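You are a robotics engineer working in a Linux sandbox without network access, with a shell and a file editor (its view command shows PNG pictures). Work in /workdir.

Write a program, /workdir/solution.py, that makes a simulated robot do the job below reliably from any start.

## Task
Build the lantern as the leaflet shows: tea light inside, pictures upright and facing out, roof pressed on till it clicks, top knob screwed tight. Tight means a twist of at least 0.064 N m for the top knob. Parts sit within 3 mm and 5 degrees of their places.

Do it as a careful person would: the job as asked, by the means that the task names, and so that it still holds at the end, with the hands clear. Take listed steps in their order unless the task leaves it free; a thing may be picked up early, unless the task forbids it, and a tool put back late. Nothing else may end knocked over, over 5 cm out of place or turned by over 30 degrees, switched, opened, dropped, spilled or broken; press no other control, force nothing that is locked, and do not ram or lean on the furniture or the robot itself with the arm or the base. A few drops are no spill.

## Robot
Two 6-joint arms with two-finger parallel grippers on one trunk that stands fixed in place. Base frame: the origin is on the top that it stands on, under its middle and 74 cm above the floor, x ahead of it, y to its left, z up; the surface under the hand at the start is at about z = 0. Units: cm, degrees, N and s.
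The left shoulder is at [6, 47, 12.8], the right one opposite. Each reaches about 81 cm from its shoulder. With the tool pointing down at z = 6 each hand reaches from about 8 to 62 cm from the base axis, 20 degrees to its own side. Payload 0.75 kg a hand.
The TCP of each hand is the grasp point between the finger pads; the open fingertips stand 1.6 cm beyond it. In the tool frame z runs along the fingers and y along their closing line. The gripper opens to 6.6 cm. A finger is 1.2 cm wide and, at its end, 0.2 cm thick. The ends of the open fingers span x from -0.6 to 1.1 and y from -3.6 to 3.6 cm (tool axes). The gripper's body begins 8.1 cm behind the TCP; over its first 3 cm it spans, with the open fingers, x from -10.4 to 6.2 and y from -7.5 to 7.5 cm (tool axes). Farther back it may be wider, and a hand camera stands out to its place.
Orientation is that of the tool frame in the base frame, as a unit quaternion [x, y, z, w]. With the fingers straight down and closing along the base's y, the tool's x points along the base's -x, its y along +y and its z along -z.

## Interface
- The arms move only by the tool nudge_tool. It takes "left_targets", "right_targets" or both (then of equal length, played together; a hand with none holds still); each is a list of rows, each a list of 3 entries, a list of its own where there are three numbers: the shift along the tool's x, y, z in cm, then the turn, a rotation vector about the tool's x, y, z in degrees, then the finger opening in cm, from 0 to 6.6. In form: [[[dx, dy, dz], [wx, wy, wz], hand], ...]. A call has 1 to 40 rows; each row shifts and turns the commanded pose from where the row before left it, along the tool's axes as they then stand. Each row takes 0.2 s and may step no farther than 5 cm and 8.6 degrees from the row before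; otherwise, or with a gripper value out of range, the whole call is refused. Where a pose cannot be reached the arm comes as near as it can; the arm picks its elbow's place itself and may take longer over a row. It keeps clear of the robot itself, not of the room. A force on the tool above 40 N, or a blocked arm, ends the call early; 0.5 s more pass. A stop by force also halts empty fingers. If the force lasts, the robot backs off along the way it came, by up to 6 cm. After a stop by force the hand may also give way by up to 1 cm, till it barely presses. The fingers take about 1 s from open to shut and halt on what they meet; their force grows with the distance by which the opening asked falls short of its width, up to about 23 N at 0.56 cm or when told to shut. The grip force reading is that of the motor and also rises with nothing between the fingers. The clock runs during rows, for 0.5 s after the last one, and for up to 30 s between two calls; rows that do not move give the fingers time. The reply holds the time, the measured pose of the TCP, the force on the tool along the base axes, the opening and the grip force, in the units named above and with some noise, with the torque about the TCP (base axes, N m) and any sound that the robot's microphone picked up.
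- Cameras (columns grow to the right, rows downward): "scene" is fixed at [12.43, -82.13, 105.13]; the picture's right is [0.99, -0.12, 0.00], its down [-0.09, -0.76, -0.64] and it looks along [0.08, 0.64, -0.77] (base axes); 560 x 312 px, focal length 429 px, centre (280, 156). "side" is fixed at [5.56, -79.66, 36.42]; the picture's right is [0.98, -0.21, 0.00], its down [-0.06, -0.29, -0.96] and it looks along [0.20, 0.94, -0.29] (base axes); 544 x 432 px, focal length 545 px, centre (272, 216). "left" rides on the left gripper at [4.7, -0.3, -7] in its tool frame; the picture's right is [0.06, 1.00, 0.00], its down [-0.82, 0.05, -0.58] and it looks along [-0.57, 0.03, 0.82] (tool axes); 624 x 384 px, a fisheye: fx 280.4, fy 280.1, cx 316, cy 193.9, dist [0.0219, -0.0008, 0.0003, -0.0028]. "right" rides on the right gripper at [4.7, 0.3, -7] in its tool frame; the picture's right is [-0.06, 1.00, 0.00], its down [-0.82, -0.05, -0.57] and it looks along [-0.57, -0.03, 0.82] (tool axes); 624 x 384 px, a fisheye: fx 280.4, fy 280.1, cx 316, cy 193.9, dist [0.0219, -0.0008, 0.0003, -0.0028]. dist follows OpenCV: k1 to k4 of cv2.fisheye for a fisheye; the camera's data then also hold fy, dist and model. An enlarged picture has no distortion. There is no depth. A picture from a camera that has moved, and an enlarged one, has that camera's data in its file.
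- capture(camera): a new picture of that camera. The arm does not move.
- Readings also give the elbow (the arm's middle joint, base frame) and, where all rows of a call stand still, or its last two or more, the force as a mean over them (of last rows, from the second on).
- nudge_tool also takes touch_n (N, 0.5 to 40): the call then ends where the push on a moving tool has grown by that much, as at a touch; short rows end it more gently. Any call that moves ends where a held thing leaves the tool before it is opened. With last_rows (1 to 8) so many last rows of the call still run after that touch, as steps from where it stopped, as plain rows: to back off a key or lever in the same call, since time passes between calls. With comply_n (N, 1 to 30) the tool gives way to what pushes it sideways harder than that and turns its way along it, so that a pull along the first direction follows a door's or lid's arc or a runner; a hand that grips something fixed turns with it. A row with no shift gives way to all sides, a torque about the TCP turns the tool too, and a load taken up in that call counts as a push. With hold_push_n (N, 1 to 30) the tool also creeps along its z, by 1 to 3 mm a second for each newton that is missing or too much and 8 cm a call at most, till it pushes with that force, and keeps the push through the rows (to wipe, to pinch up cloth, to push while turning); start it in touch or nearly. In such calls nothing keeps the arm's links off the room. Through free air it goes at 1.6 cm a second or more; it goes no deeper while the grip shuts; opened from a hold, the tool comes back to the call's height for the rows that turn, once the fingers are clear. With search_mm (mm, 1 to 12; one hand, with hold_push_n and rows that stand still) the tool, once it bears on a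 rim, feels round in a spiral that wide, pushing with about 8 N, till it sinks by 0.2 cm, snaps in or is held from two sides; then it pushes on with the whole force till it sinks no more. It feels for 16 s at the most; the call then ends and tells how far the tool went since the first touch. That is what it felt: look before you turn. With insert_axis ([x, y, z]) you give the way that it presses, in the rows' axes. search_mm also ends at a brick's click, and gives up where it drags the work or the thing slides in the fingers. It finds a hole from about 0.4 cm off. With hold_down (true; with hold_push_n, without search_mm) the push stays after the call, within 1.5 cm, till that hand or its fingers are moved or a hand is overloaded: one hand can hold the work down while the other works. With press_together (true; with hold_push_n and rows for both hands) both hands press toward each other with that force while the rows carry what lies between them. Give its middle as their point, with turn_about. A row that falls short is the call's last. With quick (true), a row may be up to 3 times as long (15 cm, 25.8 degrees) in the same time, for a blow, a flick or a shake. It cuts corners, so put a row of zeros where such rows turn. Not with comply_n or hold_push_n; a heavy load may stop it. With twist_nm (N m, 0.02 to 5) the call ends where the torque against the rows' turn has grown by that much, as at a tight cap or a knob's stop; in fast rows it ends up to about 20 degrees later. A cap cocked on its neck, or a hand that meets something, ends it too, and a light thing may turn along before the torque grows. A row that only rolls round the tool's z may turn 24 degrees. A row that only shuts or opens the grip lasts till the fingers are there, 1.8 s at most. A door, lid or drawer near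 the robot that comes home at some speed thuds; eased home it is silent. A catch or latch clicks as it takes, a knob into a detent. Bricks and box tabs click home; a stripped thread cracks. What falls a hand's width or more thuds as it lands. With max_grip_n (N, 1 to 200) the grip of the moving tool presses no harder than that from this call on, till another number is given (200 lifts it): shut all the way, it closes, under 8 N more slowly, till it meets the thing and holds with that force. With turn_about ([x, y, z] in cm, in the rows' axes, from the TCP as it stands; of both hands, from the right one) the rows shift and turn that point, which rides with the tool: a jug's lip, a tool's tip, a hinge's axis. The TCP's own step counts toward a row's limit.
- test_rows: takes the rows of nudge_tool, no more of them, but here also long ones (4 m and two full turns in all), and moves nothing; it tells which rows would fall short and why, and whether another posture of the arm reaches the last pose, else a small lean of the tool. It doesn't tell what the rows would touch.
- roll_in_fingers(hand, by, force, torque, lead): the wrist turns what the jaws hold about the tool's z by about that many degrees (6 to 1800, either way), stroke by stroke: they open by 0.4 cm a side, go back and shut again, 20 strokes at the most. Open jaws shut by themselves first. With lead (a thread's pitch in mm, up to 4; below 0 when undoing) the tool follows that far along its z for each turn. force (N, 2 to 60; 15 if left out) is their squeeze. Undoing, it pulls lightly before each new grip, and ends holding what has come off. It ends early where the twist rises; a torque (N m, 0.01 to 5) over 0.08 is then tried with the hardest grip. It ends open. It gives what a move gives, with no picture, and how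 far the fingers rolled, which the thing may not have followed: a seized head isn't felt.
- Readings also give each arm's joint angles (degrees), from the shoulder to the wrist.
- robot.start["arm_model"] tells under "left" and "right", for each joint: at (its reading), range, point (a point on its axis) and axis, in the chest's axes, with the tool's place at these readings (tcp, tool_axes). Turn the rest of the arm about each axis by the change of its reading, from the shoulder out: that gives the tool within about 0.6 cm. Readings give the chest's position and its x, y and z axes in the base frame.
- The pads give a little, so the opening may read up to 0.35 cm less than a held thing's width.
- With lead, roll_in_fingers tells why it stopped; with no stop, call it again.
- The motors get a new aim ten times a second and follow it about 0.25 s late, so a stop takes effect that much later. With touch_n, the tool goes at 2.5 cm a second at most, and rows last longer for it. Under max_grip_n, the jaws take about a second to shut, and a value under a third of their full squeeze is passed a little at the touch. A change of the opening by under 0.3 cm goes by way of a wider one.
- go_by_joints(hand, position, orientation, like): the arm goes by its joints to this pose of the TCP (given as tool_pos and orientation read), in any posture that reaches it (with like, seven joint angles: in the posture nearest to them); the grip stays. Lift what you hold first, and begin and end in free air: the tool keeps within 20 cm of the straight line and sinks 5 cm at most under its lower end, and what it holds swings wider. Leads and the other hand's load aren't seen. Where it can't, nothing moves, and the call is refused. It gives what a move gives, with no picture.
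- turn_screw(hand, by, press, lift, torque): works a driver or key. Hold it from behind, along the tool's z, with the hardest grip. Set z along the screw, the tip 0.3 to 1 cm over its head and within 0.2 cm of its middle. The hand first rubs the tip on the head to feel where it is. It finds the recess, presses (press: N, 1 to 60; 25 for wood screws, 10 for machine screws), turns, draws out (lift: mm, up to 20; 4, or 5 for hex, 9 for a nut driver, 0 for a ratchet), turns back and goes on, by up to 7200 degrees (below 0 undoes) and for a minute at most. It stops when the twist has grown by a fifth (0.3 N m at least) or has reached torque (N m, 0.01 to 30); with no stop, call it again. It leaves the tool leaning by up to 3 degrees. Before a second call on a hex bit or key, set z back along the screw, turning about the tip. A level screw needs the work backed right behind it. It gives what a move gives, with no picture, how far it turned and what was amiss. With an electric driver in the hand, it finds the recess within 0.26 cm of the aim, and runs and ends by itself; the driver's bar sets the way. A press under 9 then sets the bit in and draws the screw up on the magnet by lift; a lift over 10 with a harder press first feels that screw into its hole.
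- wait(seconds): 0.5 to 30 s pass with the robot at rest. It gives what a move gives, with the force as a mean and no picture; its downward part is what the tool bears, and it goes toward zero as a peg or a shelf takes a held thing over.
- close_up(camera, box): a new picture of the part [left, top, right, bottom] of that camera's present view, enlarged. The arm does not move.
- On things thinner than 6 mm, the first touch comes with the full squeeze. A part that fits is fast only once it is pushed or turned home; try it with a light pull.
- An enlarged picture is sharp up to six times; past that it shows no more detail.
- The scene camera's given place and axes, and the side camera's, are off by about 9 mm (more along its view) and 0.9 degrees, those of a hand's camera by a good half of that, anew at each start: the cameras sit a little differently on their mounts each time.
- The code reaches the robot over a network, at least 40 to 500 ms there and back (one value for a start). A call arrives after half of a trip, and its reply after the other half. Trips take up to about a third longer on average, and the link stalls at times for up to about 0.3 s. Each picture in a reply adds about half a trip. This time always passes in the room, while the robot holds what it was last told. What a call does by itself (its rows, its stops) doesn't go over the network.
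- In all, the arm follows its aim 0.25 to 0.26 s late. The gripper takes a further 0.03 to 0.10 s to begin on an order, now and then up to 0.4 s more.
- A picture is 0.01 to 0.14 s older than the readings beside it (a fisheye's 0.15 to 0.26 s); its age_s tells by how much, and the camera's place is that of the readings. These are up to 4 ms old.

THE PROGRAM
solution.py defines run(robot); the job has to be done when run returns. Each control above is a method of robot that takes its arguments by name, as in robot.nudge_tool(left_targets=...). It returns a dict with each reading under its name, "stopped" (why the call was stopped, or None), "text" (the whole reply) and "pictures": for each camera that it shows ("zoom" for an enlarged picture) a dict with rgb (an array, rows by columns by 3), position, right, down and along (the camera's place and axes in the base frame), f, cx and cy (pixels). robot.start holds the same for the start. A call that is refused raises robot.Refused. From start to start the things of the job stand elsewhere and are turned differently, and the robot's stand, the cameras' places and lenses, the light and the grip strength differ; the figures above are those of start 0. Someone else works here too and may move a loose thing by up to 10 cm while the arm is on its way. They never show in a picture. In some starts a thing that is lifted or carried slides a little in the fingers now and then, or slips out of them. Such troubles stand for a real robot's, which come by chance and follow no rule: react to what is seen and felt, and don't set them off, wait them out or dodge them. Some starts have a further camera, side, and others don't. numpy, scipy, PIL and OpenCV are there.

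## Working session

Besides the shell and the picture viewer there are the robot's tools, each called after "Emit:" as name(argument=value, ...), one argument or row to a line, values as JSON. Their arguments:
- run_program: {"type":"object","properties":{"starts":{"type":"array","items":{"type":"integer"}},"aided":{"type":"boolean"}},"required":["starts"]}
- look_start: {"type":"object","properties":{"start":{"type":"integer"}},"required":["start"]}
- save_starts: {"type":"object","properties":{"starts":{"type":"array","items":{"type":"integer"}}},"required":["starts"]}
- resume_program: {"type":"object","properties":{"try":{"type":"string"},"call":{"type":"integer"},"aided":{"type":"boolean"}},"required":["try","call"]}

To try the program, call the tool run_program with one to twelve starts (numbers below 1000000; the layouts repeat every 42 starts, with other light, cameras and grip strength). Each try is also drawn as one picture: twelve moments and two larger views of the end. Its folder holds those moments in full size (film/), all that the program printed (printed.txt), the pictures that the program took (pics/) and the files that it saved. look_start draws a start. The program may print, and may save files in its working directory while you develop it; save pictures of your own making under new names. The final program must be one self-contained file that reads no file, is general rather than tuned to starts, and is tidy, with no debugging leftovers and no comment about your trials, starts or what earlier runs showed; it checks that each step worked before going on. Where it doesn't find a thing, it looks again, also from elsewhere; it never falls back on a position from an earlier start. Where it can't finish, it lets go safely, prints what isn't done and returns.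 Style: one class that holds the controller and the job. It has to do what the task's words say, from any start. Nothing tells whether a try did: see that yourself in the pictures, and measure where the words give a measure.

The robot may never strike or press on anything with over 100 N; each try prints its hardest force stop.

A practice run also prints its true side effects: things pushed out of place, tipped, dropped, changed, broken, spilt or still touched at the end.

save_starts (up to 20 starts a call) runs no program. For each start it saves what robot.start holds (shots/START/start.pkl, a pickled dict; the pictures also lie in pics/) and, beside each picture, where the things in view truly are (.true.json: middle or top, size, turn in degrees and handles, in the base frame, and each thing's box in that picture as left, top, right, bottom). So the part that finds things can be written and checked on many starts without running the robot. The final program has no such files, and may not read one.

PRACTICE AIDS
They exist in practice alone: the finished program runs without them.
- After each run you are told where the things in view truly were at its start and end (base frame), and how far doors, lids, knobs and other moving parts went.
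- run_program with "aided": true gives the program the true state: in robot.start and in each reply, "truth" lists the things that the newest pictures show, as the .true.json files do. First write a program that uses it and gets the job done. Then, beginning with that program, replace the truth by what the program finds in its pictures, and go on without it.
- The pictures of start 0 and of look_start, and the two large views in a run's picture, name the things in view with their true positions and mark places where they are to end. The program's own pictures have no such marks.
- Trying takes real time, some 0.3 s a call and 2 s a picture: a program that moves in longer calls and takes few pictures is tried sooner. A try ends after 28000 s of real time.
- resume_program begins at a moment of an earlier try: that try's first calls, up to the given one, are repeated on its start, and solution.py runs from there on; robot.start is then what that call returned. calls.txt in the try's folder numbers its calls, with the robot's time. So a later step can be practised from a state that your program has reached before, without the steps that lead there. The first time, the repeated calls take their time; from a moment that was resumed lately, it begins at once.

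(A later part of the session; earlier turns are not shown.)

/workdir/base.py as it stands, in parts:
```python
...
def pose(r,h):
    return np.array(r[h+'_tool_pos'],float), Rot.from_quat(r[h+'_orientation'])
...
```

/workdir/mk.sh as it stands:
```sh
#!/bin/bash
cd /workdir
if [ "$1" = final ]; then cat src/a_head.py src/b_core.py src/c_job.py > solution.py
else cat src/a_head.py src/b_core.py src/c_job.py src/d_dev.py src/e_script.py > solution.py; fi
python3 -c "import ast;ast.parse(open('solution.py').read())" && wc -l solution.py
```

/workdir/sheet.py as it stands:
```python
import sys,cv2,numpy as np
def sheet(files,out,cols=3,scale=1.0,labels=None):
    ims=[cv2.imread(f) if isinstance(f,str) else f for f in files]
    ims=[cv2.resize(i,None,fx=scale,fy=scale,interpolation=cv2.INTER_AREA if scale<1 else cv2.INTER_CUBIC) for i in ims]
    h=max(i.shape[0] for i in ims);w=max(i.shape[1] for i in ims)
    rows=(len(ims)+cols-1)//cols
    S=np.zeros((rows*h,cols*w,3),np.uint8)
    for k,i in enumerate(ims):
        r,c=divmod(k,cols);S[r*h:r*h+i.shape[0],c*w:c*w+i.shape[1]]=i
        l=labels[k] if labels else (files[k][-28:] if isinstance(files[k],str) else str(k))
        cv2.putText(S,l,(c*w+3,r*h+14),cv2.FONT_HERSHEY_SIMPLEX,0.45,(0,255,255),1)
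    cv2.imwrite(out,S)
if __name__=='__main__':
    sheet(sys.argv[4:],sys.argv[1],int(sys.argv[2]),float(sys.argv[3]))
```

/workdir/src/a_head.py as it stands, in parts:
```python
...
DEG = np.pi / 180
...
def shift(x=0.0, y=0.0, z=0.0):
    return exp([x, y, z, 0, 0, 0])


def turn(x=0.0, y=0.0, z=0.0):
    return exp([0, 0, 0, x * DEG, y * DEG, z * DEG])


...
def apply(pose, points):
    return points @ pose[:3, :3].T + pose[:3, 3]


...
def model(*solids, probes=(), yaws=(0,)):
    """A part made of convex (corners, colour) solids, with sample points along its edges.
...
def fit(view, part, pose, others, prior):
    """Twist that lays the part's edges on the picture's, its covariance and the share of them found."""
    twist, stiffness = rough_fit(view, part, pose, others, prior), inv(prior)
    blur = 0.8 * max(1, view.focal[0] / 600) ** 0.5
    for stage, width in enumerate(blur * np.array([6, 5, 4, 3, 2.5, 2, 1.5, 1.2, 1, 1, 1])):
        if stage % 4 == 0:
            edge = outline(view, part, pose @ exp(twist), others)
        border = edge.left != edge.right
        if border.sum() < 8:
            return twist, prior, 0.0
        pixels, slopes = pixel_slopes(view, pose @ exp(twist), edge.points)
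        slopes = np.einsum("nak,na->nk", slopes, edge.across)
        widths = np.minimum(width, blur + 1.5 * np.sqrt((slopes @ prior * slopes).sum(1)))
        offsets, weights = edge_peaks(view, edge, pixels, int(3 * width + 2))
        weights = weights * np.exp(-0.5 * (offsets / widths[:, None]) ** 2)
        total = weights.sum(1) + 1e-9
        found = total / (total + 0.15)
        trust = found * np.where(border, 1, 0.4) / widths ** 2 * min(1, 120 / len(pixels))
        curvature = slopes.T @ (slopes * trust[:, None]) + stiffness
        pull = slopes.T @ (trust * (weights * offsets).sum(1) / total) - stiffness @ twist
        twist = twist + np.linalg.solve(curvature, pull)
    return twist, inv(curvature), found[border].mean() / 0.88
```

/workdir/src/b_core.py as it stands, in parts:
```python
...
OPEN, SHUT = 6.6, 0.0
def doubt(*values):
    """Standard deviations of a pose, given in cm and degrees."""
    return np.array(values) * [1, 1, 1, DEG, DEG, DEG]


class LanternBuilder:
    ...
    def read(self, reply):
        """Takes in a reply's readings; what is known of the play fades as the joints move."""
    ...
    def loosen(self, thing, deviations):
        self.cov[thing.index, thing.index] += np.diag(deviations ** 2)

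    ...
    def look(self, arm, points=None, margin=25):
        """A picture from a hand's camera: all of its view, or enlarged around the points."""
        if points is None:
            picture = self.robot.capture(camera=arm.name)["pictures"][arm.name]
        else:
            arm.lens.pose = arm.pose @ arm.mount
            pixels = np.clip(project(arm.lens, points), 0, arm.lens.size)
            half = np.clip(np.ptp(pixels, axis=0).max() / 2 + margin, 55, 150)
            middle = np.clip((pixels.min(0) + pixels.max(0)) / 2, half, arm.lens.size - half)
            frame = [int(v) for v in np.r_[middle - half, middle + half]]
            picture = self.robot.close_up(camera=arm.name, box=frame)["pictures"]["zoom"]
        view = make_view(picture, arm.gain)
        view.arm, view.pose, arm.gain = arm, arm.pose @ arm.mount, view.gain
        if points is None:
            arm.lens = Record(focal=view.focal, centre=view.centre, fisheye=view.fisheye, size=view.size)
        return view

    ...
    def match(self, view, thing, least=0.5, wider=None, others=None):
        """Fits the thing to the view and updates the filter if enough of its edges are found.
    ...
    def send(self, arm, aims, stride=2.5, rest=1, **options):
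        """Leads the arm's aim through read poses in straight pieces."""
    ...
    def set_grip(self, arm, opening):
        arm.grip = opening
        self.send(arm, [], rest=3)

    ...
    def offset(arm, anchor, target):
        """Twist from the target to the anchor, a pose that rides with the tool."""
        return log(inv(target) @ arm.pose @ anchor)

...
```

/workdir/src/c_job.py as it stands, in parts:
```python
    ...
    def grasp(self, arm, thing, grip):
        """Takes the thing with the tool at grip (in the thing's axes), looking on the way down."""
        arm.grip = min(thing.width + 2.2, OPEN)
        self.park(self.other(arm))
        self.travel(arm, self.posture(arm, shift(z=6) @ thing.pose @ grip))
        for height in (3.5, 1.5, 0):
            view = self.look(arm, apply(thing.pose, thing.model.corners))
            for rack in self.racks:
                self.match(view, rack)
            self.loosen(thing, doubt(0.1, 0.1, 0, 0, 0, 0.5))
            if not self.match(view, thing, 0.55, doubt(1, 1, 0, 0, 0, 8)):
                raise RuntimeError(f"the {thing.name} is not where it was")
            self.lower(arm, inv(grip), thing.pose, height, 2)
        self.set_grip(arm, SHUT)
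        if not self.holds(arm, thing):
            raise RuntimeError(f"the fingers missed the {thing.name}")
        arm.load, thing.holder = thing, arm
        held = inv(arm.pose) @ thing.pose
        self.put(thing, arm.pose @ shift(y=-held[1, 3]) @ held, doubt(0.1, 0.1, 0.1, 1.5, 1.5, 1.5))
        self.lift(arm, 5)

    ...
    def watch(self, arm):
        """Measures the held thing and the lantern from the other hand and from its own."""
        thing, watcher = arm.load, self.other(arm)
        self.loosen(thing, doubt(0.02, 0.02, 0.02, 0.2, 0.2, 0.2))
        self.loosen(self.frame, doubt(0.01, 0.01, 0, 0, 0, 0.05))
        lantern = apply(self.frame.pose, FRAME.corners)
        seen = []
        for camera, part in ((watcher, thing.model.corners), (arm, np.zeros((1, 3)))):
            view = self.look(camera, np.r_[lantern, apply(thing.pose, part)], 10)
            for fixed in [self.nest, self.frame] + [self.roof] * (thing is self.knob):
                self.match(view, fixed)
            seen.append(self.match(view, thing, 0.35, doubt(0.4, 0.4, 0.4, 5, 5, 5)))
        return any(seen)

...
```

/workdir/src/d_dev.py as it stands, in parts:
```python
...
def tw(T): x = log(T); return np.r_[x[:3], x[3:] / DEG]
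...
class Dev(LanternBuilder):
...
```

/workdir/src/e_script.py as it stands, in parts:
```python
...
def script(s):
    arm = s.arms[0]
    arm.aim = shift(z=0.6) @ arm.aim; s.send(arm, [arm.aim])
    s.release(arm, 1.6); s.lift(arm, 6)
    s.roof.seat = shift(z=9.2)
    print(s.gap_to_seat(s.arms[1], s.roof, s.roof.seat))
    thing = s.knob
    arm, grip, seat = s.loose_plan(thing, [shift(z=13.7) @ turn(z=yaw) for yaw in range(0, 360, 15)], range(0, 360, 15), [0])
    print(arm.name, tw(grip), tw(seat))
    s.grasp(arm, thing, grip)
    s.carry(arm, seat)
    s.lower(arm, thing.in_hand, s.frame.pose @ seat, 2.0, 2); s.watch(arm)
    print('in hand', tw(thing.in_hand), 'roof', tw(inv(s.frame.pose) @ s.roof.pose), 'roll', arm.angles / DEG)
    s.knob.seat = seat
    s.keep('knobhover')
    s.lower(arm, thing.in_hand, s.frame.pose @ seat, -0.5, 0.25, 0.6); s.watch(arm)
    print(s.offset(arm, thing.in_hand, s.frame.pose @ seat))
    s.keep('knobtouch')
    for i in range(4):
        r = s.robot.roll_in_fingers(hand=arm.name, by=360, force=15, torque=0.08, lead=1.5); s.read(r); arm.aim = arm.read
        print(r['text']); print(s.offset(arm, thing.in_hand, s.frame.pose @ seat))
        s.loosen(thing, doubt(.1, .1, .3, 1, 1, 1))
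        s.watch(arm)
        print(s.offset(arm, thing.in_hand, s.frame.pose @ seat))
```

View /workdir/tmp/a.jpg

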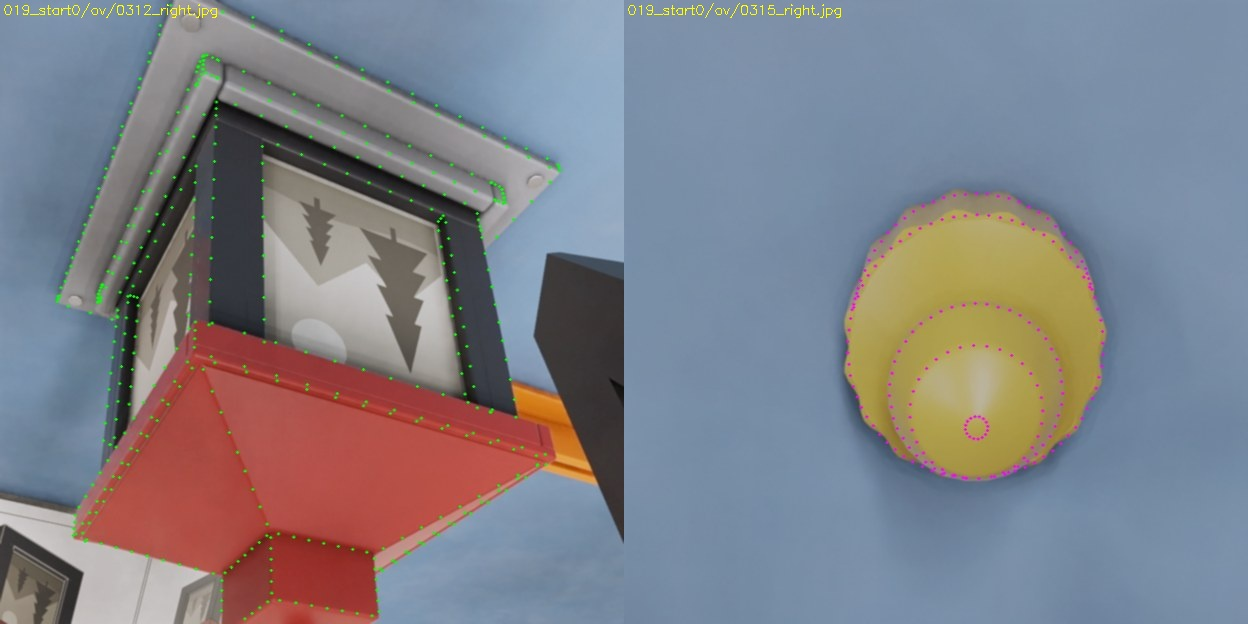

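```bash
cd /workdir && python3 - <<'EOF'
p='src/b_core.py'; s=open(p).read()
s=s.replace("half = np.clip(np.ptp(pixels, axis=0).max() / 2 + margin, 55, 150)",
"far = norm(points.mean(0) - arm.lens.pose[:3, 3])\n            half = np.clip(max(np.ptp(pixels, axis=0).max() / 2 + margin, 2000 / far), 55, 170)")
open(p,'w').write(s)
p='src/a_head.py'; s=open(p).read()
s=s.replace("blur = 0.8 * max(1, view.focal[0] / 600) ** 0.5","far = norm(apply(pose, part.middle) - view.pose[:3, 3])\n    blur = max(0.8 * max(1, view.focal[0] / 600) ** 0.5, 0.028 * view.focal[0] / max(far, 10))")
open(p,'w').write(s)
p='src/c_job.py'; s=open(p).read()
s=s.replace("self.match(view, thing, 0.55, doubt(1, 1, 0, 0, 0, 8))","self.match(view, thing, 0.45, doubt(1, 1, 0, 0, 0, 8))")
s=s.replace("for camera, part in ((watcher, thing.model.corners), (arm, np.zeros((1, 3)))):","for camera, part in ((arm, np.zeros((1, 3))), (watcher, thing.model.corners)):")
open(p,'w').write(s)
EOF
./mk.sh
```

```text
1157 solution.py
```

Emit:
resume_program(
  try="018_start0",
  call=307,
)

```text
start 0: the program ran to its end; ended at 612 s after 56 calls; force stops 0; side effects: none; picture: runs/020_start0/film.png
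truly, at the start (base frame, cm): electric tea light middle [20.2, 13.3, 2.0], turned -21.0 degrees; picture panel middle [29.5, 25.0, 4.4], turned -90.0 degrees; picture panel middle [29.5, 15.0, 4.4], turned -90.0 degrees; picture panel middle [29.5, -15.0, 4.4], turned -90.0 degrees; picture panel middle [29.5, -25.0, 4.4], turned -90.0 degrees; lantern roof middle [19.6, 35.7, 2.8], turned -87.0 degrees; top knob middle [21.4, -32.0, 1.7], turned -175.0 degrees; lantern frame middle [24.5, 0.0, 5.1], turned -90.0 degrees; leaflet middle [56.3, -7.1, 13.3], turned -93.0 degrees
truly, at the end (base frame, cm): picture panel middle [24.5, 3.7, 5.8], turned 180.0 degrees; picture panel middle [28.4, -0.1, 5.8], turned 90.0 degrees; picture panel middle [24.6, -3.9, 5.8], turned 0.0 degrees; picture panel middle [20.8, -0.1, 5.8], turned -90.0 degrees; lantern roof middle [24.5, -0.1, 11.9], turned 0.0 degrees; top knob middle [24.5, -0.1, 16.1], turned 14.0 degrees; lantern frame middle [24.5, -0.1, 5.1], turned -90.0 degrees; leaflet middle [56.3, -7.1, 13.3], turned -93.0 degrees
 35.61]
chest position: [0.01, 0.0, 12.77]
chest axes: [[1.0, 0.0, 0.0], [0.0, 1.0, 0.0], [0.0, 0.0, 1.0]]
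fingers rolled: 22.0
strokes: 3
stopped: the arm has no room for the strokes
[ 0.01 -0.01  1.23 -0.    0.01  0.36]
   m[359] r f610 nest      ok sup 0.99 n 11 chi 1 [ 0.06 -0.08 -0.03 -0.08  0.05 -0.45]
   m[359] r f610 roof      ok sup 0.97 n 97 chi 11 [-0.1   0.06 -0.03 -0.23  0.1  -0.52]
   m[359] r f610 top knob  ok sup 0.68 n 137 chi 0 [-0.07 -0.01 -0.26 -0.51 -0.29 -1.16]
   m[360] l f716 nest      ok sup 0.85 n 89 chi 4 [-0.04  0.06 -0.01 -0.02 -0.12 -0.17]
   m[360] l f716 frame     ok sup 0.60 n 100 chi 3 [-0.01 -0.02 -0.05  0.08 -0.03  0.08]
   m[360] l f716 roof      ok sup 0.88 n 213 chi 6 [ 0.01 -0.    0.06 -0.02 -0.08  0.07]
   m[360] l f716 top knob  ok sup 0.86 n 37 chi 3 [ 0.04  0.02 -0.04 -0.09  0.25 -0.1 ]
[-0.03 -0.01  1.   -0.01  0.01  0.37]
  [361] roll_in_fingers: None fingers rolled: 63.0 | strokes: 4
clock: 612.0
left_tool_pos: [33.25, 7.95, 22.95]
left_orientation: [0.849, 0.387, -0.326, 0.15]
left_wrist_force: [0.2, -0.1, -0.7]
left_mean force: [-0.05, -0.15, 0.23]
left_wrist_torque: [-0.02, 0.0, 0.0]
left_opening: 6.58
left_finger_force: 0.1
left_joint angles: [38.8, 20.7, 0.0, 71.2, 42.0, 89.9, -93.1]
left_elbow: [18.56, 36.97, 38.83]
right_tool_pos: [24.39, -0.17, 17.14]
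right_orientation: [0.643, 0.765, -0.018, -0.037]
right_wrist_force: [4.2, 10.7, 1.5]
right_mean force: [4.84, 11.02, 1.6]
right_wrist_torque: [-0.07, -0.04, 0.0]
right_opening: 6.61
right_finger_force: 0.0
right_joint angles: [66.7, 31.0, 0.0, 56.0, 4.7, 93.7, 147.1]
right_elbow: [13.92, -27.94, 35.56]
chest position: [0.01, 0.0, 12.77]
chest axes: [[1.0, 0.0, 0.0], [0.0, 1.0, 0.0], [0.0, 0.0, 1.0]]
fingers rolled: 63.0
strokes: 4
[-0.04 -0.04  1.19 -0.02 -0.01  0.13]
   m[362] r f694 nest      ok sup 0.92 n 11 chi 4 [ 0.    0.01  0.01 -0.05 -0.22  0.92]
   m[362] r f694 roof      ok sup 1.00 n 156 chi 5 [ 0.01 -0.03 -0.05  0.11  0.27 -0.33]
   m[362] r f694 top knob  ok sup 0.80 n 176 chi 1 [ 0.    0.02 -0.17  0.77  0.48 -0.11]
   m[363] l f717 nest      ok sup 0.86 n 90 chi 2 [ 0.    0.01  0.01 -0.07 -0.1  -0.11]
   m[363] l f717 frame     ok sup 0.63 n 100 chi 4 [ 0.01 -0.02 -0.04  0.05 -0.03  0.03]
   m[363] l f717 roof      ok sup 0.88 n 205 chi 4 [ 0.01 -0.01  0.04 -0.   -0.08  0.07]
   m[363] l f717 top knob  ok sup 0.77 n 187 chi 0 [ 0.    0.02 -0.06 -0.29  0.16  0.35]
[-0.04  0.01  1.02 -0.01 -0.    0.12]
calls 363 pictures 18 cpu 7 clock 612.0
```

```bash
cd /workdir && grep -v "^left_\|^chest\|^right_\(elbow\|joint\|orient\)" runs/020_start0/printed.txt | cut -c1-330
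```

```text
    st[310]  1.00 off [-0.04  0.3   0.06  1.02  0.13 -0.21] lag [ 0.02 -0.1   0.49] F [-6.8, 11.7, -3.7] 4.53
    st[311]  5.00 off [-0.02  0.06  5.02  0.43  0.07 -0.65] lag [-0.01 -0.02  0.49] F [-7.3, 14.6, -6.1] 4.53
   m[312] r f799 nest      ok sup 0.88 n 191 chi 2 [-0.05  0.02  0.    0.09  0.06  0.11]
   m[312] r f799 frame     ok sup 0.76 n 121 chi 4 [ 0.05  0.   -0.   -0.1  -0.03 -0.07]
   m[312] r f799 roof      ok sup 0.95 n 176 chi 3 [-0.02  0.23 -0.13  0.72  0.16  0.29]
[-0.02  0.    0.02 -0.   -0.    0.  ]
right [  0.1    0.     1.86   0.   180.     0.  ] [  0.    0.   13.7  -0.   -0.  -90. ]
   m[315] r f466 rack      ok sup 0.87 n 66 chi 0 [ 0.12  0.05 -0.01  0.01  0.1  -0.09]
   m[315] r f466 top knob  ok sup 0.83 n 196 chi 8 [-0.21  0.23  0.25 -0.11  0.49 -0.26]
    st[316] -1.60 off [ 0.18 -0.06  4.69  0.46 -0.89  0.36] lag [-0.27 -0.23 -0.33] F [1.0, 1.4, 3.5] 4.78
    st[317] -0.71 off [ 0.1  -0.02  4.03  0.23 -0.28 -0.04] lag [-0.31 -0.24 -0.38] F [0.2, 0.7, 4.7] 4.78
    st[318] -0.32 off [ 0.05 -0.04  3.72  0.01 -0.03 -0.01] lag [-0.32 -0.2  -0.38] F [0.5, -0.1, 3.9] 4.78
    st[319] -0.20 off [ 0.02  0.02  3.55  0.14 -0.13  0.01] lag [-0.32 -0.23 -0.41] F [0.5, 1.2, 4.2] 4.78
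    st[320] -0.20 off [ 0.   -0.01  3.37 -0.08 -0.02 -0.32] lag [-0.31 -0.22 -0.42] F [2.5, 0.5, 5.0] 4.78
   m[321] r f371 rack      ok sup 0.90 n 66 chi 1 [-0.02 -0.01 -0.09 -0.13  0.1   0.28]
   m[321] r f371 top knob  ok sup 0.87 n 187 chi 1 [-0.08  0.02  0.05  0.06 -0.09  0.09]
    st[322] -1.12 off [ 0.01 -0.02  2.38 -0.06  0.2  -0.51] lag [-0.29 -0.21 -0.56] F [0.9, 0.8, 4.0] 4.78
    st[323] -0.53 off [ 0.1   0.02  1.76 -0.13 -0.08 -0.09] lag [-0.38 -0.23 -0.45] F [1.3, 0.4, 4.0] 4.78
    st[324] -0.20 off [-0.16 -0.05  1.46  0.1   0.19 -0.06] lag [-0.19 -0.17 -0.35] F [1.6, 2.4, 2.4] 4.78
   m[325] r f372 rack      ok sup 0.84 n 66 chi 0 [-0.    0.01 -0.04 -0.01  0.14  0.04]
   m[325] r f372 top knob  ok sup 0.89 n 180 chi 0 [-0.07 -0.01  0.02  0.01 -0.05 -0.05]
    st[326] -0.88 off [0.   0.02 0.58 0.16 0.12 0.21] lag [-0.24 -0.21 -0.34] F [-0.3, 0.7, 4.4] 4.78
    st[327] -0.35 off [-0.03 -0.01  0.27  0.18  0.16  0.24] lag [-0.21 -0.19 -0.39] F [0.6, 1.4, 4.4] 4.78
    st[328] -0.20 off [ 0.07  0.04  0.1   0.22 -0.17 -0.3 ] lag [-0.29 -0.23 -0.41] F [2.4, 0.0, 3.9] 4.78
    st[329] -0.20 off [ 0.04  0.02 -0.15 -0.   -0.04  0.06] lag [-0.31 -0.23 -0.35] F [1.5, 1.0, 3.8] 4.78
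    st[331]  1.00 off [-0.39 -0.44  0.5  -1.02  0.94 -0.2 ] lag [0.11 0.22 0.21] F [1.0, 0.6, -5.7] 2.47
    st[332]  4.00 off [-0.15 -0.19  4.36 -0.57  0.31  0.29] lag [0.09 0.23 0.38] F [-0.4, 0.9, -5.5] 2.47
   m[335] r f758 nest      ok sup 0.85 n 14 chi 0 [-0.04 -0.04 -0.2  -0.17  0.14 -0.21]
   m[335] r f758 roof      ok sup 0.99 n 124 chi 6 [ 0.02 -0.06  0.06  0.23  0.45  0.41]
   m[335] r f758 top knob  ok sup 0.69 n 82 chi 0 [-0.02  0.    0.04 -0.07 -0.5   0.44]
   m[336] l f592 nest      ok sup 0.93 n 96 chi 1 [-0.27 -0.16  0.04 -0.25  0.01 -0.32]
   m[336] l f592 frame     ok sup 0.61 n 107 chi 19 [ 0.07 -0.04 -0.12  0.2   0.26  0.07]
   m[336] l f592 roof      ok sup 0.82 n 249 chi 22 [ 0.06 -0.05  0.15  0.15  0.28  0.09]
   m[336] l f592 top knob  ok sup 0.95 n 43 chi 4 [ 0.05  0.05 -0.   -0.15  0.13 -0.04]
    st[337] -1.17 off [-0.07  0.04  2.05  0.06 -1.13  0.1 ] lag [-0.21 -0.13  0.86] F [6.2, 12.7, 3.3] 2.47
    st[338] -0.20 off [-0.15 -0.14  1.56 -0.36 -0.74  0.01] lag [-0.06 -0.27  1.14] F [6.4, 16.4, 3.5] 2.47
   m[339] r f688 nest      ok sup 0.97 n 16 chi 0 [-0.08  0.01 -0.05 -0.01  0.12 -0.05]
   m[339] r f688 roof      ok sup 1.00 n 106 chi 2 [ 0.03 -0.02  0.01  0.    0.12  0.19]
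   m[339] r f688 top knob  ok sup 0.66 n 113 chi 0 [-0.02  0.    0.04  0.19  0.21 -2.03]
   m[340] l f688 nest      ok sup 0.86 n 96 chi 3 [-0.05  0.05  0.   -0.06 -0.1  -0.2 ]
   m[340] l f688 frame     ok sup 0.61 n 102 chi 9 [ 0.04 -0.01 -0.07  0.09  0.02  0.1 ]
   m[340] l f688 roof      ok sup 0.87 n 218 chi 11 [ 0.04  0.    0.09 -0.03 -0.02  0.07]
   m[340] l f688 top knob  ok sup 0.97 n 42 chi 4 [ 0.03  0.04 -0.03 -0.13  0.14 -0.05]
in hand [  0.13   0.01   1.64  -0.07 179.73  -0.28] roof [-0.06 -0.05  9.31 -0.08  0.1   0.26] roll [ 67.32  30.09  57.6    3.66  91.82 155.22]
== checkpoint knobhover call 340 clock 442.5
    st[341] -0.25 off [-0.07  0.04  1.3  -0.05 -0.25 -0.22] lag [-0.15 -0.3   1.19] F [6.8, 17.0, 3.5] 2.47
    st[342] -0.25 off [ 0.09 -0.01  1.13 -0.06 -0.09 -0.17] lag [-0.12 -0.19  1.1 ] F [7.5, 16.1, 2.9] 2.47
    st[343] -0.25 off [ 0.07  0.01  1.14  0.01 -0.02  0.07] lag [-0.13 -0.15  0.84] F [4.0, 12.2, 2.5] 2.47
    st[344] -0.25 off [ 0.05 -0.    0.99  0.08  0.07  0.01] lag [-0.12 -0.12  0.74] F [6.3, 14.2, 4.9] 2.47
    st[345] -0.25 off [ 0.05 -0.    0.99  0.07  0.23  0.02] lag [-0.12 -0.09  0.49] F [4.8, 12.9, 6.5] 2.47
    st[346] -0.25 off [ 0.04 -0.    0.99  0.14  0.48  0.04] lag [-0.11 -0.05  0.25] F [5.2, 11.6, 7.3] 2.47
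    st[347] -0.25 off [0.02 0.01 0.99 0.22 0.56 0.04] lag [-0.12 -0.04 -0.  ] F [-1.6, -4.1, 2.0] 2.47
    st[348] -0.25 off [-0.02  0.01  0.97  0.21  0.72  0.05] lag [-0.12 -0.05 -0.24] F [0.3, 1.6, 5.9] 2.47
    st[349] -0.25 off [0.   0.01 0.97 0.14 0.48 0.04] lag [-0.12 -0.03 -0.49] F [-4.0, -11.4, 1.0] 2.47
   m[350] r f666 nest      ok sup 0.93 n 17 chi 0 [-0.01 -0.03 -0.03 -0.04  0.04 -0.1 ]
   m[350] r f666 roof      ok sup 1.00 n 104 chi 2 [ 0.03 -0.01 -0.01  0.01  0.1   0.17]
   m[350] r f666 top knob  ok sup 0.68 n 128 chi 0 [-0.01  0.    0.03 -0.1  -0.71  1.21]
   m[351] l f721 nest      ok sup 0.80 n 87 chi 2 [-0.04 -0.06  0.04 -0.09 -0.13 -0.19]
   m[351] l f721 frame     ok sup 0.61 n 100 chi 10 [ 0.04 -0.01 -0.08  0.05  0.    0.22]
   m[351] l f721 roof      ok sup 0.86 n 206 chi 8 [ 0.04  0.02  0.07 -0.08 -0.    0.14]
   m[351] l f721 top knob  ok sup 0.95 n 45 chi 4 [ 0.01  0.03 -0.05 -0.12  0.09 -0.03]
[-0.03 -0.01  0.99  0.    0.01  0.  ]
== checkpoint knobtouch call 351 clock 452.1
  [352] roll_in_fingers: the arm has no room for the strokes fingers rolled: 3.0 | strokes: 3 | stopped: the arm has no room for the strokes
clock: 488.7
right_tool_pos: [24.41, -0.21, 16.56]
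right_wrist_force: [-2.2, -5.8, -0.9]
right_wrist_torque: [0.21, -0.3, 0.19]
right_opening: 2.51
right_finger_force: 13.4
fingers rolled: 3.0
strokes: 3
stopped: the arm has no room for the strokes
[-0.01  0.06  1.06 -0.01 -0.01 -0.33]
   m[353] r f572 nest      ok sup 1.00 n 11 chi 0 [-0.05 -0.05 -0.03 -0.12 -0.01  0.3 ]
   m[353] r f572 roof      ok sup 0.98 n 104 chi 4 [ 0.06 -0.03 -0.04  0.1   0.57 -0.12]
   m[353] r f572 top knob  ok sup 0.74 n 135 chi 0 [ 0.04 -0.01 -0.08  0.17  0.56 -0.69]
   m[354] l f715 nest      ok sup 0.84 n 91 chi 1 [ 0.03 -0.   -0.01 -0.01 -0.16 -0.13]
   m[354] l f715 frame     ok sup 0.61 n 101 chi 11 [ 0.04 -0.05 -0.06  0.14  0.08  0.18]
   m[354] l f715 roof      ok sup 0.86 n 212 chi 15 [ 0.06 -0.02  0.07  0.05  0.08  0.15]
   m[354] l f715 top knob  ok sup 0.68 n 115 chi 0 [-0.09  0.12  0.02 -1.37 -0.82  0.73]
[-0.01  0.01  1.03 -0.01 -0.   -0.34]
  [355] roll_in_fingers: the arm has no room for the strokes fingers rolled: 3.0 | strokes: 3 | stopped: the arm has no room for the strokes
clock: 513.6
right_tool_pos: [24.42, -0.19, 16.65]
right_wrist_force: [-1.7, -2.1, -2.1]
right_wrist_torque: [0.27, 0.01, 0.0]
right_opening: 2.52
right_finger_force: 13.8
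fingers rolled: 3.0
strokes: 3
stopped: the arm has no room for the strokes
[-0.01 -0.02  1.03 -0.02  0.01  0.15]
   m[356] r f673 nest      ok sup 0.93 n 15 chi 1 [ 0.04 -0.04 -0.07 -0.12 -0.13  0.39]
   m[356] r f673 roof      ok sup 0.98 n 103 chi 4 [-0.01 -0.02 -0.02  0.09  0.12 -0.3 ]
   m[356] r f673 top knob  ok sup 0.69 n 131 chi 0 [ 0.01  0.01 -0.09  1.01 -0.22 -0.46]
   m[357] l f717 nest      ok sup 0.86 n 90 chi 4 [-0.06  0.01  0.02 -0.11 -0.1  -0.18]
   m[357] l f717 frame     ok sup 0.59 n 100 chi 7 [ 0.03 -0.04 -0.05  0.08 -0.03  0.16]
   m[357] l f717 roof      ok sup 0.87 n 203 chi 7 [ 0.02 -0.02  0.06 -0.   -0.12  0.08]
   m[357] l f717 top knob  ok sup 0.93 n 26 chi 2 [ 0.02  0.02 -0.03 -0.03  0.12  0.07]
[-0.03 -0.01  1.01 -0.01  0.01  0.15]
  [358] roll_in_fingers: the arm has no room for the strokes fingers rolled: 22.0 | strokes: 3 | stopped: the arm has no room for the strokes
clock: 544.5
right_tool_pos: [24.42, -0.21, 16.9]
right_wrist_force: [-2.4, -6.3, -0.1]
right_wrist_torque: [0.2, -0.24, 0.01]
right_opening: 2.5
right_finger_force: 13.2
fingers rolled: 22.0
strokes: 3
stopped: the arm has no room for the strokes
[ 0.01 -0.01  1.23 -0.    0.01  0.36]
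   m[359] r f610 nest      ok sup 0.99 n 11 chi 1 [ 0.06 -0.08 -0.03 -0.08  0.05 -0.45]
   m[359] r f610 roof      ok sup 0.97 n 97 chi 11 [-0.1   0.06 -0.03 -0.23  0.1  -0.52]
   m[359] r f610 top knob  ok sup 0.68 n 137 chi 0 [-0.07 -0.01 -0.26 -0.51 -0.29 -1.16]
   m[360] l f716 nest      ok sup 0.85 n 89 chi 4 [-0.04  0.06 -0.01 -0.02 -0.12 -0.17]
   m[360] l f716 frame     ok sup 0.60 n 100 chi 3 [-0.01 -0.02 -0.05  0.08 -0.03  0.08]
   m[360] l f716 roof      ok sup 0.88 n 213 chi 6 [ 0.01 -0.    0.06 -0.02 -0.08  0.07]
   m[360] l f716 top knob  ok sup 0.86 n 37 chi 3 [ 0.04  0.02 -0.04 -0.09  0.25 -0.1 ]
[-0.03 -0.01  1.   -0.01  0.01  0.37]
  [361] roll_in_fingers: None fingers rolled: 63.0 | strokes: 4
clock: 612.0
right_tool_pos: [24.39, -0.17, 17.14]
right_wrist_force: [4.2, 10.7, 1.5]
right_mean force: [4.84, 11.02, 1.6]
right_wrist_torque: [-0.07, -0.04, 0.0]
right_opening: 6.61
right_finger_force: 0.0
fingers rolled: 63.0
strokes: 4
[-0.04 -0.04  1.19 -0.02 -0.01  0.13]
   m[362] r f694 nest      ok sup 0.92 n 11 chi 4 [ 0.    0.01  0.01 -0.05 -0.22  0.92]
   m[362] r f694 roof      ok sup 1.00 n 156 chi 5 [ 0.01 -0.03 -0.05  0.11  0.27 -0.33]
   m[362] r f694 top knob  ok sup 0.80 n 176 chi 1 [ 0.    0.02 -0.17  0.77  0.48 -0.11]
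   m[363] l f717 nest      ok sup 0.86 n 90 chi 2 [ 0.    0.01  0.01 -0.07 -0.1  -0.11]
   m[363] l f717 frame     ok sup 0.63 n 100 chi 4 [ 0.01 -0.02 -0.04  0.05 -0.03  0.03]
   m[363] l f717 roof      ok sup 0.88 n 205 chi 4 [ 0.01 -0.01  0.04 -0.   -0.08  0.07]
   m[363] l f717 top knob  ok sup 0.77 n 187 chi 0 [ 0.    0.02 -0.06 -0.29  0.16  0.35]
[-0.04  0.01  1.02 -0.01 -0.    0.12]
calls 363 pictures 18 cpu 7 clock 612.0
```

```bash
cd /workdir && python3 - <<'EOF'
p='src/e_script.py'; s=open(p).read()
s=s.replace("[shift(z=13.7) @ turn(z=yaw) for yaw in range(0, 360, 15)]","[shift(z=13.7) @ turn(z=70)]")
s=s.replace("print(r['text']); ","print(arm.angles / DEG, arm.opening, r['clock'], r['right_wrist_torque'], r['right_wrist_force']); ")
s=s.replace("by=360","by=720")
s=s.replace("    thing = s.knob\n","    thing = s.knob; print(arm.limits / DEG)\n")
open(p,'w').write(s)
EOF
./mk.sh
```

```text
1157 solution.py
```

Emit:
resume_program(
  try="018_start0",
  call=307,
)

```text
start 0: the program ran to its end; ended at 517 s after 57 calls; force stops 0; side effects: none; picture: runs/021_start0/film.png
truly, at the start (base frame, cm): electric tea light middle [20.2, 13.3, 2.0], turned -21.0 degrees; picture panel middle [29.5, 25.0, 4.4], turned -90.0 degrees; picture panel middle [29.5, 15.0, 4.4], turned -90.0 degrees; picture panel middle [29.5, -15.0, 4.4], turned -90.0 degrees; picture panel middle [29.5, -25.0, 4.4], turned -90.0 degrees; lantern roof middle [19.6, 35.7, 2.8], turned -87.0 degrees; top knob middle [21.4, -32.0, 1.7], turned -175.0 degrees; lantern frame middle [24.5, 0.0, 5.1], turned -90.0 degrees; leaflet middle [56.3, -7.1, 13.3], turned -93.0 degrees
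truly, at the end (base frame, cm): picture panel middle [24.5, 3.8, 5.8], turned 180.0 degrees; picture panel middle [24.6, -3.8, 5.8], turned 0.0 degrees; picture panel middle [20.8, 0.0, 5.8], turned -90.0 degrees; lantern roof middle [24.5, 0.0, 11.9], turned 0.0 degrees; top knob middle [24.5, 0.0, 16.1], turned 84.0 degrees; lantern frame middle [24.5, 0.0, 5.1], turned -90.0 degrees; leaflet middle [56.3, -7.1, 13.3], turned -93.0 degrees
 -0.05 -0.05  0.12 -0.27]
   m[357] r f806 roof      ok sup 0.96 n 145 chi 1 [ 0.02 -0.    0.02  0.05  0.08 -0.  ]
   m[357] r f806 top knob  ok sup 0.53 n 79 chi 14 [-0.48  0.17 -1.98 -4.76 -1.28  0.68]
   m[358] l f616 nest      ok sup 0.77 n 103 chi 5 [-0.01 -0.01 -0.02  0.11 -0.25  0.08]
   m[358] l f616 frame     ok sup 0.66 n 106 chi 4 [ 0.01  0.01  0.02 -0.1   0.22 -0.09]
   m[358] l f616 roof      ok sup 0.72 n 253 chi 2 [ 0.02  0.02  0.   -0.04  0.05 -0.03]
   m[358] l f616 top knob  NO sup 0.20 n 180 chi 5 [-0.26  0.23 -0.33  7.75 -4.78  0.22]
[ 0.6   0.09  3.1  -0.06  0.09 -2.65]
  [359] roll_in_fingers: the jaws are shut, and hold nothing fingers rolled: 0.0 | strokes: 0 | stopped: the jaws are shut, and hold nothing
[ 67.73  30.55  50.1    2.45  98.53 147.85] 0.0 513.5 [0.19, -0.04, 0.02] [-1.3, -2.0, -2.3]
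[ 0.61  0.09  3.14 -0.06  0.08 -2.65]
   m[360] r f806 nest      ok sup 0.81 n 14 chi 1 [ 0.01  0.01 -0.01  0.01  0.   -0.09]
   m[360] r f806 roof      ok sup 0.98 n 116 chi 1 [ 0.   -0.    0.01  0.04  0.06  0.04]
   m[360] r f806 top knob  ok sup 0.86 n 87 chi 41 [ 0.35 -0.03 -1.83  3.6   0.46  0.78]
   m[361] l f700 nest      ok sup 0.75 n 94 chi 4 [-0.01 -0.   -0.01  0.08 -0.21  0.03]
   m[361] l f700 frame     ok sup 0.64 n 102 chi 3 [ 0.    0.02  0.   -0.1   0.19 -0.07]
   m[361] l f700 roof      ok sup 0.90 n 222 chi 2 [ 0.01  0.01  0.   -0.02  0.06 -0.05]
   m[361] l f700 top knob  ok sup 0.87 n 225 chi 26 [ 0.06 -0.   -0.5   0.28  0.9   4.2 ]
[ 0.1   0.02  0.84 -0.01  0.   -2.56]
  [362] roll_in_fingers: the jaws are shut, and hold nothing fingers rolled: 0.0 | strokes: 0 | stopped: the jaws are shut, and hold nothing
[ 67.74  30.48  50.14   2.42  98.46 147.84] 0.0 516.2 [0.18, -0.02, 0.02] [-0.8, -0.8, -1.4]
[ 0.11  0.    0.89 -0.    0.   -2.56]
   m[363] r f809 nest      ok sup 0.83 n 14 chi 2 [ 0.02  0.03 -0.01  0.03 -0.02 -0.15]
   m[363] r f809 roof      ok sup 1.00 n 119 chi 1 [ 0.   -0.01  0.01  0.04  0.    0.05]
   m[363] r f809 top knob  ok sup 0.88 n 88 chi 1 [-0.02  0.01  0.16  0.18 -0.39  0.13]
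   m[364] l f712 nest      ok sup 0.74 n 94 chi 3 [-0.   -0.01 -0.01  0.07 -0.2   0.04]
   m[364] l f712 frame     ok sup 0.65 n 101 chi 3 [ 0.    0.01  0.   -0.09  0.17 -0.04]
   m[364] l f712 roof      ok sup 0.94 n 218 chi 1 [ 0.01  0.01  0.01 -0.01  0.06 -0.04]
   m[364] l f712 top knob  ok sup 0.87 n 224 chi 8 [ 0.02 -0.01 -0.21 -0.1   0.31  0.2 ]
[ 0.09  0.01  0.85 -0.    0.   -2.55]
calls 364 pictures 18 cpu 7 clock 516.2
```

```bash
cd /workdir && grep -v "   m\[" runs/021_start0/printed.txt | cut -c1-330
```

```text
    st[310]  1.00 off [-0.04  0.29  0.04  1.02  0.13 -0.21] lag [ 0.02 -0.09  0.51] F [-6.9, 12.0, -3.7] 4.53
    st[311]  5.00 off [-0.03  0.07  5.02  0.54  0.07 -0.66] lag [ 0.   -0.03  0.49] F [-7.2, 14.6, -6.1] 4.53
[-0.02  0.01  0.02 -0.   -0.    0.  ]
[[-175. -104.    2. -175. -105. -175.]
 [ 175.   70.  178.  175.  126.  175.]]
right [  0.1    0.     1.86   0.   180.     0.  ] [ 0.   0.  13.7  0.   0.  70. ]
    st[316] -1.60 off [ 0.18 -0.13  4.73  0.29 -0.64  0.28] lag [-0.33 -0.21 -0.38] F [0.9, 1.0, 3.7] 4.78
    st[317] -0.74 off [ 0.2  -0.15  4.05  0.11 -0.6  -0.22] lag [-0.45 -0.11 -0.42] F [0.9, 1.1, 3.6] 4.78
    st[318] -0.33 off [ 0.   -0.03  3.72 -0.03  0.1  -0.31] lag [-0.39 -0.14 -0.42] F [1.0, 0.4, 4.5] 4.78
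    st[319] -0.20 off [-0.01  0.07  3.52 -0.01  0.12 -0.17] lag [-0.38 -0.23 -0.42] F [1.4, 0.0, 4.1] 4.78
    st[321] -1.21 off [-0.04  0.    2.32 -0.04 -0.21 -0.03] lag [-0.31 -0.21 -0.41] F [1.0, 0.6, 4.6] 4.78
    st[322] -0.49 off [-0.02 -0.02  1.91  0.31 -0.13  0.25] lag [-0.31 -0.18 -0.5 ] F [0.4, 0.8, 4.8] 4.78
    st[323] -0.25 off [-0.04 -0.02  1.57 -0.03  0.22 -0.17] lag [-0.29 -0.17 -0.4 ] F [-0.7, -0.3, 1.8] 4.78
    st[324] -0.20 off [ 0.01  0.04  1.4   0.1   0.14 -0.15] lag [-0.32 -0.22 -0.43] F [0.3, 0.6, 5.3] 4.78
    st[326] -0.84 off [-0.08  0.    0.49  0.13  0.02 -0.03] lag [-0.21 -0.2  -0.35] F [0.4, 0.4, 4.5] 4.78
    st[327] -0.29 off [-0.01  0.05  0.25  0.14  0.05  0.  ] lag [-0.23 -0.25 -0.4 ] F [0.7, 1.5, 3.8] 4.78
    st[328] -0.20 off [ 0.04  0.07  0.06  0.04 -0.05  0.14] lag [-0.27 -0.3  -0.41] F [-0.2, 2.0, 3.6] 4.78
    st[329] -0.20 off [ 0.01 -0.   -0.23  0.05 -0.02  0.18] lag [-0.27 -0.27 -0.32] F [0.7, 0.9, 4.1] 4.78
    st[331]  1.00 off [-0.41 -0.41  0.53 -1.04  1.05 -0.19] lag [0.11 0.17 0.21] F [0.3, -0.5, -6.0] 2.46
    st[332]  4.00 off [-0.2  -0.22  4.35 -0.6   0.53  0.02] lag [0.13 0.22 0.42] F [-0.1, 0.3, -5.9] 2.46
    st[337] -0.98 off [ 0.09  0.01  1.91 -0.32  0.96 -0.1 ] lag [-0.21 -0.23  1.12] F [6.9, 15.4, 4.0] 2.46
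in hand [  0.12  -0.     1.58  -0.3  179.68   0.18] roof [ 0.01  0.02  9.21 -0.18 -0.02  0.15] roll [67.5  31.3  54.89  2.89 93.98 -4.94]
== checkpoint knobhover call 339 clock 439.1
    st[340] -0.25 off [ 0.05 -0.02  1.55 -0.29  0.88  0.03] lag [-0.23 -0.27  1.23] F [7.0, 16.2, 3.9] 2.46
    st[341] -0.25 off [-0.    0.07  1.31 -0.12  0.06  0.03] lag [-0.14 -0.28  1.2 ] F [6.4, 14.2, 2.4] 2.46
    st[342] -0.25 off [-0.05  0.05  1.08 -0.12  0.06  0.22] lag [-0.1  -0.24  1.18] F [6.7, 15.5, 2.9] 2.46
    st[343] -0.25 off [-0.06 -0.01  1.05 -0.09 -0.09  0.23] lag [-0.11 -0.2   0.96] F [4.4, 11.8, 2.0] 2.46
    st[344] -0.25 off [-0.05  0.01  0.91  0.23 -0.02  0.08] lag [-0.09 -0.17  0.85] F [4.8, 12.3, 2.4] 2.46
    st[345] -0.25 off [-0.04  0.05  0.89  0.33 -0.51  0.12] lag [-0.05 -0.15  0.61] F [5.6, 15.1, 6.2] 2.46
    st[346] -0.25 off [-0.05  0.03  0.88  0.26 -0.61 -0.13] lag [-0.02 -0.11  0.37] F [-0.9, -2.4, -3.0] 2.46
    st[347] -0.25 off [-0.05  0.03  0.87  0.26 -0.61 -0.13] lag [ 0.01 -0.08  0.13] F [0.4, 2.1, 3.1] 2.46
    st[348] -0.25 off [-0.04  0.04  0.86  0.16 -0.56 -0.13] lag [ 0.05 -0.06 -0.12] F [-3.9, -8.2, 0.1] 2.46
    st[349] -0.25 off [-0.04  0.04  0.85 -0.07 -0.28 -0.05] lag [ 0.08 -0.05 -0.36] F [-4.8, -10.8, 0.9] 2.46
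    st[350] -0.25 off [-0.02  0.03  0.85 -0.07 -0.28 -0.05] lag [ 0.1  -0.04 -0.61] F [-5.9, -11.7, 5.3] 2.46
[ 0.05  0.    0.88 -0.    0.    0.  ]
== checkpoint knobtouch call 352 clock 450.8
  [353] roll_in_fingers: the force on the tool changed by as much as was asked; the commanded pose is now the measured one stopped: the force on the tool changed by as much as was asked; the commanded pose is now the measured one | fingers rolled: 174.0 | strokes: 4
[ 67.72  30.53  50.48   2.49  98.3  147.42] 6.61 505.6 [0.25, 0.01, 0.0] [-1.8, -5.2, -4.2]
[ 0.08  0.03  4.77 -0.01 -0.01 -2.65]
[ 0.06  0.03  4.92 -0.01 -0.01 -2.66]
  [356] roll_in_fingers: the jaws are shut, and hold nothing fingers rolled: 0.0 | strokes: 0 | stopped: the jaws are shut, and hold nothing
[ 67.72  30.65  50.02   2.49  98.63 147.84] 0.0 510.7 [0.22, -0.03, -0.01] [-0.7, -2.3, -3.2]
[ 0.09  0.03  5.05 -0.01 -0.01 -2.66]
[ 0.6   0.09  3.1  -0.06  0.09 -2.65]
  [359] roll_in_fingers: the jaws are shut, and hold nothing fingers rolled: 0.0 | strokes: 0 | stopped: the jaws are shut, and hold nothing
[ 67.73  30.55  50.1    2.45  98.53 147.85] 0.0 513.5 [0.19, -0.04, 0.02] [-1.3, -2.0, -2.3]
[ 0.61  0.09  3.14 -0.06  0.08 -2.65]
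[ 0.1   0.02  0.84 -0.01  0.   -2.56]
  [362] roll_in_fingers: the jaws are shut, and hold nothing fingers rolled: 0.0 | strokes: 0 | stopped: the jaws are shut, and hold nothing
[ 67.74  30.48  50.14   2.42  98.46 147.84] 0.0 516.2 [0.18, -0.02, 0.02] [-0.8, -0.8, -1.4]
[ 0.11  0.    0.89 -0.    0.   -2.56]
[ 0.09  0.01  0.85 -0.    0.   -2.55]
calls 364 pictures 18 cpu 7 clock 516.2
```

```bash
cd /workdir && ls runs/021_start0/ov runs/021_start0; python3 sheet.py tmp/a.jpg 2 1.0 runs/021_start0/ov/0351* runs/021_start0/ov/0352* runs/021_start0/ov/0354* runs/021_start0/ov/0364*; tail -15 runs/021_start0/calls.txt
```

```text
runs/021_start0:
calls.txt
ck_knobhover.pkl
ck_knobtouch.pkl
film
film.png
ov
pics
printed.txt
solution.py
tape.pkl

runs/021_start0/ov:
0312_right.jpg
0315_right.jpg
0320_right.jpg
0325_right.jpg
0335_right.jpg
0336_left.jpg
0338_right.jpg
0339_left.jpg
0351_right.jpg
0352_left.jpg
0354_right.jpg
0355_left.jpg
0357_right.jpg
0358_left.jpg
0360_right.jpg
0361_left.jpg
0363_right.jpg
0364_left.jpg
350 450.8 s nudge_tool
351 450.8 s close_up
352 451.5 s close_up
353 505.6 s roll_in_fingers
354 505.6 s close_up
355 506.2 s close_up
356 510.7 s roll_in_fingers
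357 510.8 s close_up
358 511.2 s close_up
359 513.5 s roll_in_fingers
360 513.6 s close_up
361 513.9 s close_up
362 516.2 s roll_in_fingers
363 516.2 s close_up
364 516.5 s close_up
```

View /workdir/tmp/a.jpg

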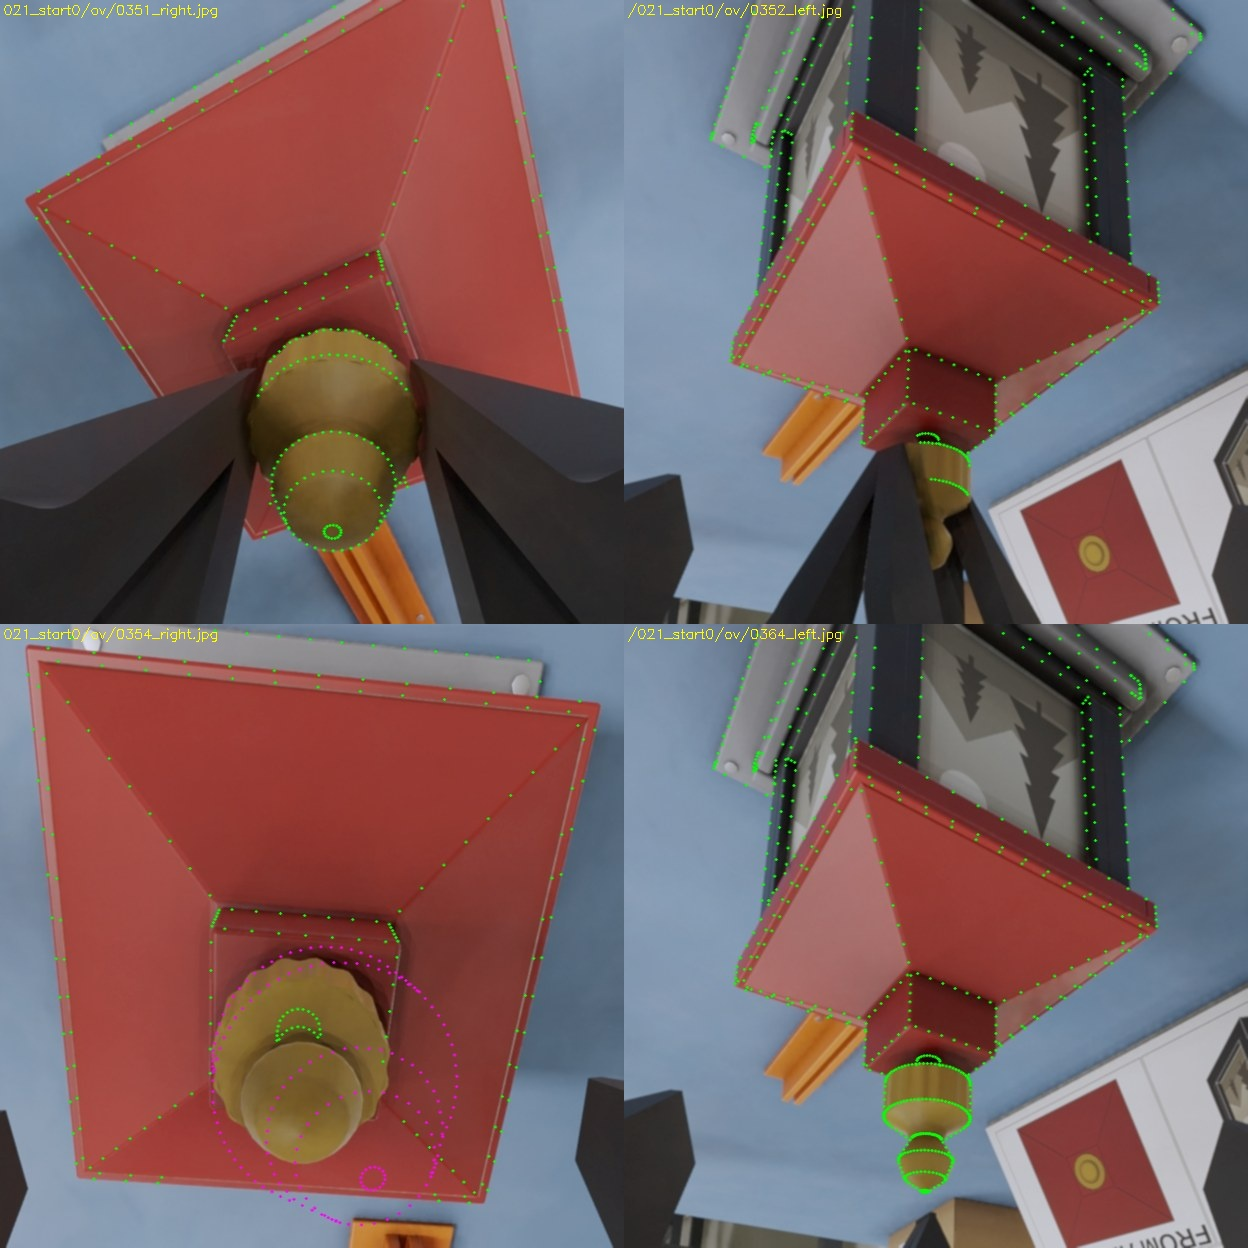

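```bash
cd /workdir && cat > src/e_script.py <<'EOF'
RESUME = ('/workdir/runs/021_start0/ck_knobtouch.pkl', 352)
def script(s):
    arm = s.arms[1]; thing = s.knob; seat = thing.seat; Dev.quiet = True
    def st(tag):
        r = s.robot.last; o = s.offset(arm, thing.in_hand, s.frame.pose @ seat)
        print(tag, f'[{s.robot.n}] off', o[:3], 'roll', round(arm.angles[5] / DEG, 1), 'aimroll', round(tw(inv(arm.read) @ arm.aim)[5], 1), 'lag', (arm.aim - arm.read)[:3, 3], 'F', r['right_wrist_force'], 'T', r['right_wrist_torque'], arm.opening)
    def roll(by):
        s.send(arm, [arm.aim @ turn(z=by * k / 4) for k in (1, 2, 3, 4)])
    s.send(arm, [shift(z=0.4) @ arm.aim]); st('ease')
    for stroke in range(5):
        while arm.angles[5] < 135 * DEG:
            roll(30 if stroke == 0 else 70); st('roll')
        s.loosen(thing, doubt(.05, .05, .1, 1, 1, 1)); s.watch(arm); st('seen'); print('   in hand', tw(thing.in_hand))
        arm.load = None; s.set_grip(arm, 3.6); st('open')
        roll(-140); roll(-140); st('back')
        s.set_grip(arm, SHUT); arm.load = thing; st('shut')
        s.loosen(thing, doubt(.2, .2, .3, 1, 1, 1)); s.watch(arm); st('seen'); print('   in hand', tw(thing.in_hand))
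EOF
./mk.sh
```

```text
1149 solution.py
```

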